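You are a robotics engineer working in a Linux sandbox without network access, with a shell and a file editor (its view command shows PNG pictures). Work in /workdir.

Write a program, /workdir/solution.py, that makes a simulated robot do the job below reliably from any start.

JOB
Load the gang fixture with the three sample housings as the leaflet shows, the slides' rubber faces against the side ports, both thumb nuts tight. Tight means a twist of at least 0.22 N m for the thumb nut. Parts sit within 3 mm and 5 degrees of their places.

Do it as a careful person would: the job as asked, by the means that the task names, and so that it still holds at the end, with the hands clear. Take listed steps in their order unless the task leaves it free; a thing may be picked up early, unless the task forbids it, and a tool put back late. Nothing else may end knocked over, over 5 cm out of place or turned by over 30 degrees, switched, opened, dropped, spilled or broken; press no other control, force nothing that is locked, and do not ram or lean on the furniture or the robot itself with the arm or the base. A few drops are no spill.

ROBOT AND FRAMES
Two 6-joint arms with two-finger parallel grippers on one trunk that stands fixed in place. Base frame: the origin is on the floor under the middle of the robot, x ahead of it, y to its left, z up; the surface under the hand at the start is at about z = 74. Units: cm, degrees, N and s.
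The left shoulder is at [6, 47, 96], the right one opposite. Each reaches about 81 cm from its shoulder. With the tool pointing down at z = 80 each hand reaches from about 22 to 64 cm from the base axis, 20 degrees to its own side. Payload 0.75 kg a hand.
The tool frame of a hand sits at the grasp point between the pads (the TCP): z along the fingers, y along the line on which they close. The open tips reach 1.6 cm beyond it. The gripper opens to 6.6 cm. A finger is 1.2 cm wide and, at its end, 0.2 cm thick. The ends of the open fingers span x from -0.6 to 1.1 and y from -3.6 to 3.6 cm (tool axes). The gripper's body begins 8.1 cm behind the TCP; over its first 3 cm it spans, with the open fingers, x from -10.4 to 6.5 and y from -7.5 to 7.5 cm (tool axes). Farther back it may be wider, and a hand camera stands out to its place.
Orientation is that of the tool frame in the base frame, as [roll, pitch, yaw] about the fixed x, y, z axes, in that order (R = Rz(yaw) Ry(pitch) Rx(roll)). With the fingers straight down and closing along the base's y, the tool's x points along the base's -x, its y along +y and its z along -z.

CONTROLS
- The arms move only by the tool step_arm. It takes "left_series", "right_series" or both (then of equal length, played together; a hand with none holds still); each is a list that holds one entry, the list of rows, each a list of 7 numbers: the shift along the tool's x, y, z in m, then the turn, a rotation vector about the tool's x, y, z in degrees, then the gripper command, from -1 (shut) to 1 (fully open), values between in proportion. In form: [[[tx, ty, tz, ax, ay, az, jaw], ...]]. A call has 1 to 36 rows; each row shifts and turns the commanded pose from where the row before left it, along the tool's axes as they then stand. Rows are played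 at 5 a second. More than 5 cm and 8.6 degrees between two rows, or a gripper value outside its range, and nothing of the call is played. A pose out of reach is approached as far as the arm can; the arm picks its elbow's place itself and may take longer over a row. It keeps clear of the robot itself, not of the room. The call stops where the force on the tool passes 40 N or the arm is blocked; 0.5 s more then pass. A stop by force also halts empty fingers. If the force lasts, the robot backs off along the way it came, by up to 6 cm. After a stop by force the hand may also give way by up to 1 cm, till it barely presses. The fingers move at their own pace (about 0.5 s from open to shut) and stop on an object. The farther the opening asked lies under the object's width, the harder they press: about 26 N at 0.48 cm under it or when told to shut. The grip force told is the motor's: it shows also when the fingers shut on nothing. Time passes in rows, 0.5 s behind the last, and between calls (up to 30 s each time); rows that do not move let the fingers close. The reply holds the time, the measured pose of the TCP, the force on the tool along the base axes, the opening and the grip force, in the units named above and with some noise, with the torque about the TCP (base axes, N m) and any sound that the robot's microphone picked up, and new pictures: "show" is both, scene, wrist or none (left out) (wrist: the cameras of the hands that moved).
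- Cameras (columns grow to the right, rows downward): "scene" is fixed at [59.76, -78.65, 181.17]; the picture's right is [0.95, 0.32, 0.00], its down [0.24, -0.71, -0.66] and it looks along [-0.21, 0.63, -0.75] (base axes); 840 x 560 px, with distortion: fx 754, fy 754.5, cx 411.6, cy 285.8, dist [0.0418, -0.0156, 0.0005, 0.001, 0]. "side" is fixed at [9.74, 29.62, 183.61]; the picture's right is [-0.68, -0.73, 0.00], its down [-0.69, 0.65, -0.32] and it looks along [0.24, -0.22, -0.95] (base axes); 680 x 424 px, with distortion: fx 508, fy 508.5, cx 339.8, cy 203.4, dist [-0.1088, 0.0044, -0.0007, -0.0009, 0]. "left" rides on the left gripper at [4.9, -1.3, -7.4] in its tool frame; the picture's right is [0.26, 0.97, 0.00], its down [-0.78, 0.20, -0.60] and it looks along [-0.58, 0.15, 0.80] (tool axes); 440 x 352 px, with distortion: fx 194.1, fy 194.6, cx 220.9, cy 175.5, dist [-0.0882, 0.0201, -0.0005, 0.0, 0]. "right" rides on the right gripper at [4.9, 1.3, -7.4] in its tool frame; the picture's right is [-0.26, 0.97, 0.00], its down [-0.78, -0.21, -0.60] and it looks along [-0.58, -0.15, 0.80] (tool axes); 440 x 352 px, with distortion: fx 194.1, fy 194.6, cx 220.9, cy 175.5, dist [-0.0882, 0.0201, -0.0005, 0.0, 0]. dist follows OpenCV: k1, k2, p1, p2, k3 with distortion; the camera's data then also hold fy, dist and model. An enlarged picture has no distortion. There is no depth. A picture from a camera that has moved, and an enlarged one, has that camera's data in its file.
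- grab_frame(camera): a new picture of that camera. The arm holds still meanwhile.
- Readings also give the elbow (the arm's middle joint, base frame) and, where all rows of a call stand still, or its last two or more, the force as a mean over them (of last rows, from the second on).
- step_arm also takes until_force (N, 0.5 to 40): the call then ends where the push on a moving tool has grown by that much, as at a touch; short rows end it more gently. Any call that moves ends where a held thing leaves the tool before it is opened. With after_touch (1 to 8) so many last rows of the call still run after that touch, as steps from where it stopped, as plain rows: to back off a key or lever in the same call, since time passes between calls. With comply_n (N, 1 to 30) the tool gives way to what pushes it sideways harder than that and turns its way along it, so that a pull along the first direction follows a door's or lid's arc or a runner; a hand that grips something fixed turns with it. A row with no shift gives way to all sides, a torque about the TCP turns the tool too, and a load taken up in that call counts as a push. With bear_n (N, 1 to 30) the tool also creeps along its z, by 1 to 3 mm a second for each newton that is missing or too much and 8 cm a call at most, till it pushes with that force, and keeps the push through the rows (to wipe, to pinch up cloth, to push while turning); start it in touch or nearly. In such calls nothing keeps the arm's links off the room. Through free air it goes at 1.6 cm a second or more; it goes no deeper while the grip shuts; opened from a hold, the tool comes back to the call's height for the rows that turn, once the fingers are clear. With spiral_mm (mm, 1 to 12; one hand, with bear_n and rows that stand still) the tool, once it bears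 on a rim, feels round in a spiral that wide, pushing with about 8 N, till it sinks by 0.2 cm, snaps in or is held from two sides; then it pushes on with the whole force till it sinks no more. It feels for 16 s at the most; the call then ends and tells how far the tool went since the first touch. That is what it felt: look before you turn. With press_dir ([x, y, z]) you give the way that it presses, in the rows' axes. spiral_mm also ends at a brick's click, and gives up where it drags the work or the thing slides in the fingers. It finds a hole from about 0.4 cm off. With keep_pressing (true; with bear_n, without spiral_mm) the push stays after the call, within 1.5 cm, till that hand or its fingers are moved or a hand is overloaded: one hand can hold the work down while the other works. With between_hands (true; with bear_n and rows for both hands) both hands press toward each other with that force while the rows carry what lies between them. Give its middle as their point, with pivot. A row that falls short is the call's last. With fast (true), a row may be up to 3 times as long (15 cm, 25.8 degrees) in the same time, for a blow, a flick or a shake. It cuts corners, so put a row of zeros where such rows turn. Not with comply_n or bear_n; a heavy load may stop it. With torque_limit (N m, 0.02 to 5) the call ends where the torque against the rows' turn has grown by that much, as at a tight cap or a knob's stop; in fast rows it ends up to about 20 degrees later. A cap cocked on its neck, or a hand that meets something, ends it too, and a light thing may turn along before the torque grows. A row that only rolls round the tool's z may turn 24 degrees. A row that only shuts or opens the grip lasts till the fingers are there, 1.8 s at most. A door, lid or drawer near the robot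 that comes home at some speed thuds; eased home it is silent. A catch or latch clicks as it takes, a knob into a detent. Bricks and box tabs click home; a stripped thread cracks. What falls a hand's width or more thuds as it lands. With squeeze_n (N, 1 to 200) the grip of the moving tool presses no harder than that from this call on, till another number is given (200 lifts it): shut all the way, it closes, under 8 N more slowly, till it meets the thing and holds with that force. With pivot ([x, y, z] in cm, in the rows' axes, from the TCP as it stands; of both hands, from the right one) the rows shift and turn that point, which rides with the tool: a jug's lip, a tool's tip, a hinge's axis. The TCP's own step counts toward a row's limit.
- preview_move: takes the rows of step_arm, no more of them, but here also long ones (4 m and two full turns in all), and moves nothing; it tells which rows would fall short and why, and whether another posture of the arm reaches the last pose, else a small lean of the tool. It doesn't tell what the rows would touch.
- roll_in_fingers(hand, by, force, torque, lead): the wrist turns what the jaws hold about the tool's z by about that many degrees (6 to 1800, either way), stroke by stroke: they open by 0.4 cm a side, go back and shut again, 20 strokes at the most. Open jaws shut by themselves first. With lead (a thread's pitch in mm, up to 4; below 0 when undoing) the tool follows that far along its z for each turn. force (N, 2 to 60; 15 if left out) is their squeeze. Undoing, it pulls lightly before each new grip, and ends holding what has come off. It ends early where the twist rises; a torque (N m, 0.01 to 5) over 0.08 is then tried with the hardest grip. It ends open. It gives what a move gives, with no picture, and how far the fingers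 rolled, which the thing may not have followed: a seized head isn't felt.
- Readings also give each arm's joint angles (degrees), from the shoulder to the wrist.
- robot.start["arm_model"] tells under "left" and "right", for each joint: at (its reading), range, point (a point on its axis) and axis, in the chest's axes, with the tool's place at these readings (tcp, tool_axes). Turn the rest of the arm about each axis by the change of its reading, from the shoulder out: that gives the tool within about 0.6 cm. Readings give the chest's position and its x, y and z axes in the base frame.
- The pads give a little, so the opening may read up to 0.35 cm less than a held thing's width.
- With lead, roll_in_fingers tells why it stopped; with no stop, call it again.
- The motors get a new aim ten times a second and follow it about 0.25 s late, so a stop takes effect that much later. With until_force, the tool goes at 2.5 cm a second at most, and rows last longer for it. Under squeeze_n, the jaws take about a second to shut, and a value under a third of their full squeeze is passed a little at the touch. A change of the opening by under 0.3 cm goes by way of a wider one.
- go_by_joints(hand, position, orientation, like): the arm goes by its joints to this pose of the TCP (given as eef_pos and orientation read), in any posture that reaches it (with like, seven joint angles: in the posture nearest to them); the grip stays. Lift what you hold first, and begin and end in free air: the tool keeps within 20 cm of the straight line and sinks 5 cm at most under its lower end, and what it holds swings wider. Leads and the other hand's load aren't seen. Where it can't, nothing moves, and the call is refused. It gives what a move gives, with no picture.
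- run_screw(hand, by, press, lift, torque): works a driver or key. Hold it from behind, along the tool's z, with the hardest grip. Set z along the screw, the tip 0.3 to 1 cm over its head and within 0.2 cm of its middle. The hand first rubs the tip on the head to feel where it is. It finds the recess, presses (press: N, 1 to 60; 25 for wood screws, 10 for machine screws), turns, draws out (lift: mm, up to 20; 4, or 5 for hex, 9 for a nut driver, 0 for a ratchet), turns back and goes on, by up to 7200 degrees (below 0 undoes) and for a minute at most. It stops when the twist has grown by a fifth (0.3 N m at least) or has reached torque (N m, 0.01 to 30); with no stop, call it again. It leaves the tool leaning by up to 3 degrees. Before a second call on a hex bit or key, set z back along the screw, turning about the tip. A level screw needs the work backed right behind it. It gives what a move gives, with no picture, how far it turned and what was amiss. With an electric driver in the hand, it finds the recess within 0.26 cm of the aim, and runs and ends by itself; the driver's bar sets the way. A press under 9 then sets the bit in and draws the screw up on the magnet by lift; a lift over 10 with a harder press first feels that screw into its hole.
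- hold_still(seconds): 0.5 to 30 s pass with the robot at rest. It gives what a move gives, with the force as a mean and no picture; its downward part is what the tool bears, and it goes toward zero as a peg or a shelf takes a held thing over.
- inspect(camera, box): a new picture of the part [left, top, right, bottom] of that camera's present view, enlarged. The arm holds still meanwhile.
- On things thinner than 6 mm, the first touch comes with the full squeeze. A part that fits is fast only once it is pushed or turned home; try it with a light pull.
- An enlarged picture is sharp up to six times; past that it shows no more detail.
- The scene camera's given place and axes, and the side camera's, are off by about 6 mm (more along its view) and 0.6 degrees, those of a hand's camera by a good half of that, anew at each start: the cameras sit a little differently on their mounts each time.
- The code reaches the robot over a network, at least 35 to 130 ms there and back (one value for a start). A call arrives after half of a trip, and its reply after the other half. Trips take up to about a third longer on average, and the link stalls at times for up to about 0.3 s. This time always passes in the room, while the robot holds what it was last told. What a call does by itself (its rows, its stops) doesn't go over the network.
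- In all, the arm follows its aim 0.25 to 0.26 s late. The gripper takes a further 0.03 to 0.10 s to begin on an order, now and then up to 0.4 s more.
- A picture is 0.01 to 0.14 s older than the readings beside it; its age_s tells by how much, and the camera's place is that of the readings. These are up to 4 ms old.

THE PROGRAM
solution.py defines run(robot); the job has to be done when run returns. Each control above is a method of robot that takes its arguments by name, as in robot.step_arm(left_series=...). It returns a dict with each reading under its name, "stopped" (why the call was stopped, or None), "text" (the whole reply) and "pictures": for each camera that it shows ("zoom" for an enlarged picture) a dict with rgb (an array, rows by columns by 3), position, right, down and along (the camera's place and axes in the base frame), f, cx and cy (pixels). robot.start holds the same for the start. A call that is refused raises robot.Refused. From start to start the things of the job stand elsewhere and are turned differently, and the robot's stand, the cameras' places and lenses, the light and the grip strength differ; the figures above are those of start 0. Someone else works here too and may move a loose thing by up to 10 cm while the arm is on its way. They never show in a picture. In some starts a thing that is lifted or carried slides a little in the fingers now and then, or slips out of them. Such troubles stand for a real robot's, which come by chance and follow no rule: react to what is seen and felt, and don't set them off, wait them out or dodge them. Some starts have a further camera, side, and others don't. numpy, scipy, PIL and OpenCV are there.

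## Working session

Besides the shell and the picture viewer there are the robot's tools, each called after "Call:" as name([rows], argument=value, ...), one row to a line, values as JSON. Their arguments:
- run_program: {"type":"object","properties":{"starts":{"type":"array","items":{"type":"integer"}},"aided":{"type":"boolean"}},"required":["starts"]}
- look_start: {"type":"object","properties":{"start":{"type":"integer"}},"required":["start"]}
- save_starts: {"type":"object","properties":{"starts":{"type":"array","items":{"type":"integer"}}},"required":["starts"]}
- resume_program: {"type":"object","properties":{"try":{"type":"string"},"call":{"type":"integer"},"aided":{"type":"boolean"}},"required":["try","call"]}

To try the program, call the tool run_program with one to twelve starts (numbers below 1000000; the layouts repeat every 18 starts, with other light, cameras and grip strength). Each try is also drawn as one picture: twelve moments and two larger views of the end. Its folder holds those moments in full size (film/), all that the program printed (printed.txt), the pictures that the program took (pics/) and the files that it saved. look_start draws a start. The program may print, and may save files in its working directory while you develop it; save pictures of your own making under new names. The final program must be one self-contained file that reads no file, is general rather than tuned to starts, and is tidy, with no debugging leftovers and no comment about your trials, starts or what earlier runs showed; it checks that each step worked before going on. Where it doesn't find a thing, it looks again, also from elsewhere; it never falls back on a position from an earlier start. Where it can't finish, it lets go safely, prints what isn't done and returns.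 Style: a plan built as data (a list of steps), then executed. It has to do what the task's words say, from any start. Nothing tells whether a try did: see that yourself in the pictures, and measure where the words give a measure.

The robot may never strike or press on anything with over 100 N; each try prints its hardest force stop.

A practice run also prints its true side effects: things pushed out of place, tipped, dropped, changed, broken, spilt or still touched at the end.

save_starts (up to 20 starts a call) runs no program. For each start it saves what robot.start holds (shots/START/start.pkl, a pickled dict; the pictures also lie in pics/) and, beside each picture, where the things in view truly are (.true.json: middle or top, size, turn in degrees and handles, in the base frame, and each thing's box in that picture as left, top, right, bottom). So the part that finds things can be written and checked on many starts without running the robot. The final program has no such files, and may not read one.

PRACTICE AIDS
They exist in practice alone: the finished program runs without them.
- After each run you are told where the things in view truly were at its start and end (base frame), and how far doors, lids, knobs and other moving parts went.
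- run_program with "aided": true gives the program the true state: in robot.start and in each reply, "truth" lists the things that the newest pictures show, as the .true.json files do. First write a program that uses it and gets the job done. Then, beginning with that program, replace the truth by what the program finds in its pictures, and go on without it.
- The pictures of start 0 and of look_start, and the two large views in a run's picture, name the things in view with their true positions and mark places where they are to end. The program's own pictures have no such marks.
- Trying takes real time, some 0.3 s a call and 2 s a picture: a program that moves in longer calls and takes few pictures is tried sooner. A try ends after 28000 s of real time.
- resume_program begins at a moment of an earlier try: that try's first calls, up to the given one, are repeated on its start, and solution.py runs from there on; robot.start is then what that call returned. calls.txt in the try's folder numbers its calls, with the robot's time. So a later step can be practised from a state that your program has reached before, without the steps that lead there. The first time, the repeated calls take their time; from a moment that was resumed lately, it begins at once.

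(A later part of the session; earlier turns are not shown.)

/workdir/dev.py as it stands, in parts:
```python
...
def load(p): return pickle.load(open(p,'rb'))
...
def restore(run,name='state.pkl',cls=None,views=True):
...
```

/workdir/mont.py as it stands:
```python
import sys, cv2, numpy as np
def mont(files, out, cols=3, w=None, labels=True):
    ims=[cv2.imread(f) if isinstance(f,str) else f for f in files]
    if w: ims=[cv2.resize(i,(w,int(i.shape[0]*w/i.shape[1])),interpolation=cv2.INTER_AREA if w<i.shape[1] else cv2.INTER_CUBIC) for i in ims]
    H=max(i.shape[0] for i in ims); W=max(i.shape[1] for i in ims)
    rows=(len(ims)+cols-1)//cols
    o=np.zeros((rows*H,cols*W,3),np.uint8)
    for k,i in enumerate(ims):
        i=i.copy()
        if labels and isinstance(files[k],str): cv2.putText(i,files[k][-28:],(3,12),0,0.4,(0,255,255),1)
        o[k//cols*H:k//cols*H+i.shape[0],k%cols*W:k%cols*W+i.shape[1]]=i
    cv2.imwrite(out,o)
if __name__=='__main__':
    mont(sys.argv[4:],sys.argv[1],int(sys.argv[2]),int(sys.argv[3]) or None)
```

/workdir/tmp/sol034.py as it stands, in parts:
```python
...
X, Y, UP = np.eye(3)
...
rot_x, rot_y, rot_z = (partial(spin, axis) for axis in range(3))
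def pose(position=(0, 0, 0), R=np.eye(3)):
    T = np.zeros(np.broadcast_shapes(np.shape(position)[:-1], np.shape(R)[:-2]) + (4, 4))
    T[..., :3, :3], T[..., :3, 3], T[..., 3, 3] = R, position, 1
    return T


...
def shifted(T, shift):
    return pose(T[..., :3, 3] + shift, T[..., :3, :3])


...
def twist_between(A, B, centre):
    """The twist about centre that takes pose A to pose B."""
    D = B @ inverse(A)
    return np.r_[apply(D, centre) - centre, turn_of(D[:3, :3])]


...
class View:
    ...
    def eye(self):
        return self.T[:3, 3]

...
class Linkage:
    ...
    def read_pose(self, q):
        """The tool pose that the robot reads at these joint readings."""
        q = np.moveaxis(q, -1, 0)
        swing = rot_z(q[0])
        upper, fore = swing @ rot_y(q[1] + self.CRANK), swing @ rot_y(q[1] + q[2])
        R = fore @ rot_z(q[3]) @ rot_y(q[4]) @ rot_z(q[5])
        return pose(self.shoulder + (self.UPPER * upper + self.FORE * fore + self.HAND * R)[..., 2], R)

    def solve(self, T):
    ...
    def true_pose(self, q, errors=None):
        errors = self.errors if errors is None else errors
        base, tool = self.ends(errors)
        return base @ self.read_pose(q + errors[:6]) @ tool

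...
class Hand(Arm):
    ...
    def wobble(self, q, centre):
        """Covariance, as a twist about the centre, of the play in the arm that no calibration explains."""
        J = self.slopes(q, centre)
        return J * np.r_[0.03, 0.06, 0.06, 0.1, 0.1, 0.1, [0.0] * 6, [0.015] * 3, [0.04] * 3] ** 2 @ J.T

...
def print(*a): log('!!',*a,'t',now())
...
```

```bash
cd /workdir && cat > t45.py <<'E'
from dev import *
import sys
def models(h):
    def plain(q,x,p): return h.true_pose(q,x)
    def inv(q,x,p): return h.true_pose(q+p[:6]*(10/(q[:,2:3]-11.31)-.25),x)
    def inv_cart(q,x,p):
        T=h.true_pose(q,x); s=10/(q[:,2:3]-11.31)-.25
        return shifted(T,s*((rot_z(q[:,0])@p[:3])+T[:,:3,:3]@p[3:6]))
    def pre(q,x,p): return h.true_pose(h.solve(shifted(h.read_pose(q),p[:3])@pose(p[3:6])),x)
    return [('plain',plain,1e-4),('inv',inv,3),('inv_cart',inv_cart,.5),('pre',pre,.5)]
for run in sys.argv[1:]:
  b=restore(run,views=False); D=load(f'tmp/cal_{run}.pkl')
  for h in b.hands[:1]:
    O=[o for o in D if o['side']==h.side and o['share']>.7 and abs(o['tw'][2])<.8]; c=3*UP; Q=np.array([o['q'] for o in O])
    W=[np.linalg.cholesky(np.linalg.inv(np.linalg.inv(o['info']+1e-3*np.eye(6))+h.wobble(o['q'],c))).T for o in O]
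    for name,m,s in models(h):
        sig=np.r_[h.DOUBT,[s]*6]
        def tws(x): return np.array([twist_between(T@h.mount,o['cam'],c) for T,o in zip(m(Q,x[:18],x[18:]),O)])
        def res(x): return np.r_[np.concatenate([w@t for w,t in zip(W,tws(x))]),x/sig]
        r=least_squares(res,np.r_[h.errors,np.zeros(6)],loss='soft_l1',f_scale=2,x_scale=sig)
        print(run[-1],name,round(r.cost),np.std(tws(r.x),0),r.x[:6],r.x[6:9],r.x[18:])
E
python3 t45.py 037_start3 037_start1 | sed 's/  */ /g; s/\[ /[/g; s/ \]/]/g; s/\b0\././g'
```

```text
3 plain 247 [.13 .1 .11 .18 .21 .11] [-.18 .63 -.55 1.33 1.7 -1.1] [-6.55 7.39 .65] [. . . . . .]
3 inv 182 [.08 .08 .08 .19 .23 .09] [-.15 -.13 .2 1.37 1.6 -1.11] [-6.36 7.21 .17] [.05 -1.33 2.33 -.31 -.66 -.13]
3 inv_cart 111 [.05 .05 .07 .18 .2 .09] [-.17 -.53 .91 1.3 1.55 -1.15] [-6.09 7.03 .06] [-.55 .07 -.27 .01 -.09 -.19]
3 pre 127 [.07 .05 .07 .17 .19 .09] [-.16 .32 .05 1.26 1.71 -1.06] [-6.93 7.2 -.26] [.62 .05 .61 . -.09 .19]
1 plain 105 [.05 .05 .09 .14 .21 .08] [-.26 .13 -.07 1.05 .81 .29] [-6.59 7.17 .2] [. . . . . .]
1 inv 102 [.05 .05 .09 .15 .21 .07] [-.22 .08 . 1.01 .78 .32] [-6.56 7.16 .15] [.02 -.09 .12 .01 .05 -.12]
1 inv_cart 98 [.05 .06 .09 .14 .21 .08] [-.22 .03 .06 1.06 .8 .29] [-6.54 7.12 .14] [-.07 -.02 .03 .08 .05 .07]
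1 pre 95 [.05 .05 .09 .15 .21 .07] [-.21 .15 -.01 1.05 .78 .33] [-6.57 7.33 .1] [-.01 -.16 .11 -.17 .17 .38]
```

```bash
cd /workdir; wc -l src/*.py; ls runs | tail -30
```

```text
   118 src/a_geom.py
   329 src/b_fit.py
   253 src/c_models.py
   121 src/d_find.py
   205 src/e_arm.py
    79 src/f_hand.py
    94 src/g_plan.py
   201 src/h_bench.py
   119 src/i_moves.py
   283 src/j_skills.py
   203 src/k_job.py
  2005 total
027_start0
028_start0
029_start0
030_start0
031_start0
032_start0
033_start1
033_start11
033_start12
033_start15
033_start17
033_start2
033_start3
033_start4
033_start6
033_start7
034_start1
034_start10
034_start12
034_start13
034_start14
034_start3
034_start4
034_start5
034_start8
034_start9
035_start10
036_start10
037_start1
037_start3
```

```bash
cd /workdir; cat src/a_geom.py src/b_fit.py
```

```text
from copy import copy
from functools import cache, cached_property, partial

import cv2
import numpy as np
from scipy.spatial import ConvexHull
from scipy.spatial.transform import Rotation

# ---------------------------------------------------------------- geometry

PIXEL_ORIGIN = 0.5
X, Y, UP = np.eye(3)


def turn(vector):
    """Rotation matrix of a rotation vector in degrees."""
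    return cv2.Rodrigues(np.radians(np.asarray(vector, float)))[0]


def turn_of(R):
    """Rotation vector, in degrees, of a rotation matrix."""
    return np.degrees(cv2.Rodrigues(np.ascontiguousarray(R, float))[0].ravel())


def spin(axis, angle):
    """Rotation matrices about a coordinate axis."""
    i, j, angle = (axis + 1) % 3, (axis + 2) % 3, np.radians(angle)
    R = np.zeros(np.shape(angle) + (3, 3))
    R[..., axis, axis] = 1
    R[..., i, i] = R[..., j, j] = np.cos(angle)
    R[..., j, i], R[..., i, j] = np.sin(angle), -np.sin(angle)
    return R


rot_x, rot_y, rot_z = (partial(spin, axis) for axis in range(3))


def pose(position=(0, 0, 0), R=np.eye(3)):
    T = np.zeros(np.broadcast_shapes(np.shape(position)[:-1], np.shape(R)[:-2]) + (4, 4))
    T[..., :3, :3], T[..., :3, 3], T[..., 3, 3] = R, position, 1
    return T


def inverse(T):
    return np.linalg.inv(T)


def apply(T, points):
    return np.asarray(points, float) @ T[:3, :3].T + T[:3, 3]


def apply_each(poses, points):
    return points @ np.swapaxes(poses[..., :3, :3], -1, -2) + poses[..., None, :3, 3]


def shifted(T, shift):
    return pose(T[..., :3, 3] + shift, T[..., :3, :3])


def twisted(T, twist, centre):
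    """T turned about centre by twist[3:] (degrees), then shifted by twist[:3]."""
    R = turn(twist[3:])
    return pose(R @ (T[:3, 3] - centre) + centre + twist[:3], R @ T[:3, :3])


def twist_between(A, B, centre):
    """The twist about centre that takes pose A to pose B."""
    D = B @ inverse(A)
    return np.r_[apply(D, centre) - centre, turn_of(D[:3, :3])]


def circle(count):
    a = np.linspace(0, 2 * np.pi, count, endpoint=False)
    return np.stack([np.cos(a), np.sin(a), 0 * a], 1)


def unit(v):
    v = np.asarray(v, float)
    return v / np.maximum(np.linalg.norm(v, axis=-1, keepdims=True), 1e-9)


def norm(v):
    return float(np.linalg.norm(v))


def heading(v):
    return float(np.degrees(np.arctan2(v[1], v[0])))


def wrap(angle):
    return (angle + 180.0) % 360.0 - 180.0


def angle_between(a, b):
    return float(np.degrees(np.arccos(np.clip(unit(a) @ unit(b), -1, 1))))


def align(a, b):
    """The smallest rotation that takes direction a to direction b."""
    return turn(unit(np.cross(a, b)) * angle_between(a, b))


def within(values, limits, softness):
    """1 for values well within the limits, 0 for those well outside."""
    return np.clip(np.minimum(values - limits[0], limits[1] - values) / softness + 0.5, 0, 1)


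def thinned(points, spacing):
    return points[np.unique(np.round(points / spacing), axis=0, return_index=True)[1]]


def spread_out(points, count):
    """So many of the points, each as far as can be from those before it."""
    chosen, apart = [], 99 - np.linalg.norm(points - points.mean(0), axis=1)
    for _ in range(count):
        chosen.append(points[apart.argmax()])
        apart = np.minimum(apart, np.linalg.norm(points - chosen[-1], axis=1))
    return np.array(chosen)


# ---------------------------------------------------------------- bodies, pictures and model fitting

def box_corners(x, y, z):
    return np.array([[a, b, c] for a in x for b in y for c in z], float)


class Bulk:
    """A set of convex bodies, each given by its bounding planes and a sphere around it."""

    SIDES = 16

    def __init__(self, hulls=()):
        self.planes = np.zeros((len(hulls), self.SIDES, 4))
        self.middles, self.radii = np.zeros((len(hulls), 3)), np.zeros(len(hulls))
        for k, corners in enumerate(hulls):
            planes = np.unique(ConvexHull(corners).equations.round(4), axis=0)
            self.planes[k] = np.resize(planes, (self.SIDES, 4))
            self.middles[k] = (corners.min(0) + corners.max(0)) / 2
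            self.radii[k] = np.linalg.norm(corners - self.middles[k], axis=1).max()

    @staticmethod
    def of(planes, middles, radii):
        bulk = Bulk()
        bulk.planes, bulk.middles, bulk.radii = planes, middles, radii
        return bulk

    def at(self, T):
        return Bulk.of(self.planes @ inverse(T), apply(T, self.middles), self.radii)

    def grown(self, margin):
        return Bulk.of(self.planes - [0, 0, 0, margin], self.middles, self.radii + margin)

    def __add__(self, other):
        return Bulk.of(np.vstack([self.planes, other.planes]), np.vstack([self.middles, other.middles]),
                       np.r_[self.radii, other.radii])

    def hides(self, eye, points, skin=0.02):
        """Which points lie behind one of the bodies as seen from the eye."""
        rays, towards = points - eye, self.middles - eye
        along = np.clip(unit(rays) @ towards.T, 0, np.linalg.norm(rays, axis=1, keepdims=True))
        point, body = np.nonzero((towards ** 2).sum(1) - along ** 2 < self.radii ** 2)
        start = (self.planes @ np.r_[eye, 1] + skin)[body]
        rate = (self.planes[body, :, :3] @ rays[point, :, None])[..., 0] + 1e-12
        at = -start / rate
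        through = np.where(rate < 0, at, 0).max(1, initial=0) < np.where(rate > 0, at, 1).min(1, initial=1)
        return np.bincount(point[through], minlength=len(points)) > 0

    def gaps(self, points, limit):
        """Each point's distance from the bodies, at most limit; negative inside."""
        low, high = points.min(0) - limit, points.max(0) + limit
        near = np.nonzero(np.linalg.norm(self.middles - np.clip(self.middles, low, high), axis=1) < self.radii)[0]
        middles = self.middles[near]
        apart = (points ** 2).sum(1)[:, None] - 2 * points @ middles.T + (middles ** 2).sum(1)
        point, body = np.nonzero(apart < (self.radii[near] + limit) ** 2)
        planes = self.planes[near[body]]
        gaps = np.full(len(points), float(limit))
        np.minimum.at(gaps, point, ((planes[..., :3] @ points[point, :, None])[..., 0] + planes[..., 3]).max(1))
        return gaps


class View:
    """A picture with its camera; T is the camera's pose (x right, y down, z along)."""

    def __init__(self, picture):
        u, _, vt = np.linalg.svd(np.array([picture["right"], picture["down"], picture["along"]], float).T)
        self.T = pose(picture["position"], u @ vt)
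        self.rgb = np.asarray(picture["rgb"])
        self.size = np.array(self.rgb.shape[1::-1])
        self.f = np.array([picture["f"], picture.get("fy", picture["f"])], float)
        self.centre = np.array([picture["cx"], picture["cy"]], float) - PIXEL_ORIGIN
        self.dist = np.array(picture.get("dist", [0] * 5), float)
        self.blockers, self.blurred = Bulk(), {}

    @property
    def eye(self):
        return self.T[:3, 3]

    def project(self, points):
        c = (np.asarray(points, float) - self.eye) @ self.T[:3, :3]
        depth = np.maximum(c[..., 2], 1e-3)
        x, y = c[..., 0] / depth, c[..., 1] / depth
        k1, k2, p1, p2, k3 = self.dist
        r = np.minimum(x * x + y * y, 3.0)
        g = 1 + r * (k1 + r * (k2 + r * k3))
        flat = np.stack([x * g + 2 * p1 * x * y + p2 * (r + 2 * x * x),
                         y * g + p1 * (r + 2 * y * y) + 2 * p2 * x * y], -1)
        return flat * self.f + self.centre

    def inside(self, pixels, margin=0):
        return ((pixels >= margin) & (pixels <= self.size - 1 - margin)).all(-1)

    def rays(self, pixels):
        pixels = np.asarray(pixels, float)
        flat = ((pixels - self.centre) / self.f).reshape(-1, 1, 2)
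        flat = cv2.undistortPoints(flat, np.eye(3), self.dist).reshape(pixels.shape)
        return unit(np.concatenate([flat, np.ones_like(flat[..., :1])], -1) @ self.T[:3, :3].T)

    def on_level(self, pixels, z):
        rays = self.rays(pixels)
        return self.eye + rays * (z - self.eye[2]) / np.minimum(rays[..., 2:], -1e-3)

    def sees(self, points, margin=3):
        points = np.atleast_2d(points)
        seen = self.inside(self.project(points), margin)
        seen[seen] = ~self.blockers.hides(self.eye, points[seen])
        return seen

    def pixel_size(self, point):
        return max(float((point - self.eye) @ self.T[:3, 2]), 4.0) / self.f[0]

    def colours(self, table):
        """Hue, saturation and lightness of each pixel, relative to the table's colour."""
        levels = np.log(cv2.GaussianBlur(self.rgb.astype(np.float32), (0, 0), 0.8) + 8) - table
        red, blue = levels[..., 0] - levels[..., 1], levels[..., 2] - levels[..., 1]
        return np.degrees(np.arctan2(blue, red)), np.hypot(red, blue), levels.mean(-1)

    def edge_peaks(self, pixels, normals, reach, scale, count=5):
        """Offsets along the normals at which the picture has edges, and how clear these are (0 to 1)."""
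        if scale not in self.blurred:
            image = cv2.GaussianBlur(np.log(self.rgb.astype(np.float32) + 18), (0, 0), 0.8 * scale)
            thin = image[::scale, ::scale][::3]
            noise = np.percentile(np.sqrt(((thin[:, 2:] - thin[:, :-2]) ** 2).mean(-1)), 45)
            self.blurred[scale] = image, max(float(noise), 0.004 * np.sqrt(scale))
        image, noise = self.blurred[scale]
        steps = np.arange(-reach - 2, reach + 3)
        at = pixels[:, None] + scale * steps[:, None] * normals[:, None]
        along = scale * normals[:, None, ::-1] * [1.5, -1.5]
        profile = sum(sample(image, at + k * along) for k in (-1, 0, 1)) / 3
        size = np.sqrt(((profile[:, 2:] - profile[:, :-2]) ** 2).mean(-1)) / noise
        left, mid, right = size[:, :-2], size[:, 1:-1], size[:, 2:]
        peak = (mid >= left) & (mid > right) & (mid > 1.8)
        offsets = steps[2:-2] + np.where(peak, 0.5 * (left - right) / np.minimum(left - 2 * mid + right, -1e-6), 0)
        merits = np.where(peak, mid / (mid + 5), 0)
        best = np.argsort(-merits, 1)[:, :count]
        return np.take_along_axis(offsets, best, 1), np.take_along_axis(merits, best, 1)


def sample(image, pixels):
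    pixels = np.asarray(pixels, np.float32)
    grid = pixels.reshape(len(pixels), -1, 2)
    values = cv2.remap(image, grid, None, cv2.INTER_LINEAR, borderMode=cv2.BORDER_REPLICATE)
    return values.reshape(pixels.shape[:-1] + image.shape[2:])


class Shape:
    """Edges and bulk of a rigid thing in its own frame."""

    def __init__(self):
        self.lines, self.rings, self.cones, self.hulls = [], [], [], []

    @cached_property
    def bulk(self):
        return Bulk(self.hulls)

    @cached_property
    def corners(self):
        return np.vstack(self.hulls or [np.reshape(self.lines, (-1, 3))])

    @cached_property
    def middle(self):
        return (self.corners.min(0) + self.corners.max(0)) / 2

    def body(self, corners):
        self.hulls.append(np.asarray(corners, float))
        return self

    def line(self, start, end):
        return self.outline([start, end], closed=False)

    def outline(self, corners, closed=True):
        corners = np.asarray(corners, float)
        self.lines += list(zip(corners, np.roll(corners, -1, 0)))[:len(corners) - (not closed)]
        return self

    def prism(self, face, sweep, edges=True):
        face = np.asarray(face, float)
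        if edges:
            self.outline(face).outline(face + sweep)
            self.lines += list(zip(face, face + sweep))
        return self.body(np.vstack([face, face + sweep]))

    def box(self, x, y, z, edges=True):
        face = [[x[0], y[0], z[0]], [x[1], y[0], z[0]], [x[1], y[1], z[0]], [x[0], y[1], z[0]]]
        return self.prism(face, UP * (z[1] - z[0]), edges)

    def ring(self, centre, radius, axis=UP):
        self.rings.append((np.asarray(centre, float), radius, align(UP, axis)))
        return self

    def rounding(self, origin, radius, span, axis, facing):
        """A rounded edge: the quarter of a cylinder around the direction facing."""
        base = np.asarray(origin, float) + np.multiply(axis, span[0])
        self.cones.append((base, radius, radius, span[1] - span[0], align(UP, axis), unit(facing)))
        return self

    def lathe(self, origin, profile, axis=UP, rings=None):
        """A turned body; profile lists (radius, height) from one end on, rings those that show as edges."""
        origin, axis, R = np.asarray(origin, float), np.asarray(axis, float), align(UP, axis)
        around = circle(14) @ R.T
        for k in range(len(profile)) if rings is None else rings:
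            self.ring(origin + axis * profile[k][1], profile[k][0], axis)
        for (r0, h0), (r1, h1) in zip(profile, profile[1:]):
            if h1 - h0 > 1e-3:
                self.cones.append((origin + axis * h0, r0, r1, h1 - h0, R, None))
                self.body(np.vstack([origin + axis * h0 + r0 * around, origin + axis * h1 + r1 * around]))
        return self

    def edges(self, eye, spacing):
        """Points on the edges and outlines, with their tangents."""
        lines = list(self.lines)
        for base, r0, r1, height, R, facing in self.cones:
            e = R.T @ (eye - base)
            reach = (r0 + (r1 - r0) * e[2] / height) / max(np.hypot(e[0], e[1]), 1e-6)
            for side in (-1, 1) if abs(reach) < 0.97 else ():
                a = np.arctan2(e[1], e[0]) + side * np.arccos(reach)
                out = R @ [np.cos(a), np.sin(a), 0]
                if facing is None or out @ facing > 0.7:
                    lines.append((base + r0 * out, base + r1 * out + R[:, 2] * height))
        lines = np.reshape(lines, (-1, 2, 3))
        spans = lines[:, 1] - lines[:, 0]
        counts = (np.linalg.norm(spans, axis=1) / spacing + 0.2).astype(int)
        line = np.repeat(np.arange(len(lines)), counts)
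        shares = (np.arange(len(line)) - (np.cumsum(counts) - counts)[line] + 0.5) / counts[line]
        points, tangents = [lines[line, 0] + spans[line] * shares[:, None]], [unit(spans)[line]]
        for centre, radius, R in self.rings:
            around = circle(max(10, int(2 * np.pi * radius / spacing)))
            points.append(centre + radius * around @ R.T)
            tangents.append(np.cross(UP, around) @ R.T)
        return np.vstack(points), np.vstack(tangents)

    def visible_edges(self, view, T, step):
        """Edge points (own frame) that the view shows about step pixels apart, their pixels and normals."""
        eye = apply(inverse(T), view.eye)
        points, tangents = self.edges(eye, step * view.pixel_size(apply(T, self.middle)))
        keep = view.sees(apply(T, points))
        keep[keep] = ~self.bulk.hides(eye, points[keep])
        points, tangents = points[keep], tangents[keep]
        pixels = view.project(apply(T, points))
        along = unit(view.project(apply(T, points + 0.01 * tangents)) - pixels)
        return points, pixels, along[:, ::-1] * [1, -1]


class Fit:
    """A shape's fitted pose, the information that the pictures gave on it, and the share of edges found."""

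    def __init__(self, T, centre, information, share, count):
        self.T, self.centre, self.information, self.share, self.count = T, centre, information, share, count

    def temper(self, T0, spread, pixel_size):
        """Allow for the model's own faults: what the picture shows only faintly is left as in T0."""
        weight, prior = min(1, 25 / (self.count + 1) * (pixel_size / 0.03) ** 2), np.linalg.inv(spread)
        pull = (self.information + prior) @ twist_between(T0, self.T, self.centre)
        twist = np.linalg.solve(self.information + prior / weight, pull)
        self.T = twisted(T0, twist, self.centre)
        return twist @ prior @ twist


def edge_rows(view, shape, T, centre, step):
    """A shape's visible edge pixels, their normals, and how a twist about centre moves them along these."""
    points, pixels, normals = shape.visible_edges(view, T, step)
    points = apply(T, points)
    slopes = ((view.project(points + 0.01 * np.eye(3)[:, None]) - pixels) * normals).sum(-1).T / 0.01
    return pixels, normals, np.hstack([slopes, np.radians(np.cross(points - centre, slopes))])


def settle(J, offsets, merits, prior, bias, starts, widths):
    """From each start, pull the model's edges onto the nearest edges found; gives the best outcome."""
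    squares = (J[:, :, None] * J[:, None]).reshape(len(J), 36)
    steps = starts
    for width in widths:
        miss = offsets.T[:, None].astype(np.float32) - (steps @ J.T).astype(np.float32)
        pulls = (merits.T[:, None].astype(np.float32) * np.exp(-0.5 * (miss / float(width)) ** 2)) ** 2 + 1e-12
        total = pulls.sum(0)
        weights, aims = np.sqrt(total), (pulls * miss).sum(0) / total + steps @ J.T
        quality = weights.sum(1) / 4 - 0.5 * ((steps + bias) @ prior * (steps + bias)).sum(1)
        keep = np.argsort(-quality)[:max(4, int(0.7 * len(steps)))]
        weights, aims = weights[keep] / (2 * width) ** 2, aims[keep]
        information = (weights @ squares).reshape(-1, 6, 6)
        steps = np.linalg.solve(information + prior, ((weights * aims) @ J - prior @ bias)[..., None])[..., 0]
    return steps[0], information[0]


def fit_shape(views, shape, T0, spread, centre=None, start=None, tries=60):
    """Move a shape from T0 till its edges lie on those of the pictures.

    spread gives the expected errors of T0 as a twist about centre: six deviations or a covariance.
    """
    centre = apply(T0, shape.middle) if centre is None else centre
    spread = np.asarray(spread, float)
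    prior = np.diag(spread ** -2.0) if spread.ndim == 1 else np.linalg.inv(spread)
    T, doubt = (T0, np.linalg.inv(prior)) if start is None else (start, np.linalg.inv(prior) / 3)
    random, failed = np.random.default_rng(0), Fit(T0, centre, np.zeros((6, 6)), 0.0, 0)
    J = np.vstack([edge_rows(view, shape, T, centre, 8)[2] for view in views])
    if len(J) < 4:
        return failed
    scale = 2 ** int(np.clip(np.log2(np.sqrt((J @ doubt * J).sum(1).mean()) / 2.5 + 1e-6), 0, 3))
    stages = [(scale, 12)] + [(scale >> k, 7) for k in range(1, 4) if scale >> k] + [(1, 5), (1, 2)]
    for number, (scale, reach) in enumerate(stages):
        bias = twist_between(T0, T, centre)
        rows = [(view, *edge_rows(view, shape, T, centre + bias[:3], 4 * scale)) for view in views]
        rows = [(J / scale, *view.edge_peaks(pixels, normals, reach, scale, min(reach, 5)))
                for view, pixels, normals, J in rows if len(J)]
        if not rows:
            return failed
        J, offsets, merits = (np.vstack(part) for part in zip(*rows))
        starts, widths = np.zeros((1, 6)), (1.0, 0.8, 0.7, 0.6, 0.6)
        if reach > 2:
            if number:
                doubt = np.linalg.inv(prior + J.T @ J / len(J) * (6 / reach) ** 2)
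            starts = np.vstack([starts, random.normal(size=(tries, 6)) @ np.linalg.cholesky(doubt).T])
            widths = np.geomspace(0.25 * reach, 0.8, 9)
        few = slice(None, None, 1 + len(J) // 450 if reach > 2 else 1)
        step, information = settle(J[few], offsets[few], merits[few], prior, bias, starts, widths)
        T = twisted(T, step, centre + bias[:3])
    on_edge = ((np.abs(offsets - (J @ step)[:, None]) < 1.1) & (merits > 0.33)).any(1)
    return Fit(T, centre, information, float(on_edge.mean()), int(on_edge.sum()))


def hunt_shape(views, shape, T0, spread, centre):
    """The best of many fits, begun all over the range that the spread (a covariance) allows."""
    def merit(fit):
        twist = twist_between(T0, fit.T, centre)
        return fit.share * min(1, fit.count / 40) - 0.003 * twist @ np.linalg.solve(spread, twist)

    twists = np.random.default_rng(0).normal(size=(15, 6)) @ np.linalg.cholesky(spread).T
    starts = [None] + [twisted(T0, twist, centre) for twist in twists]
    return max((fit_shape(views, shape, T0, spread, centre, start, 100) for start in starts), key=merit)
```

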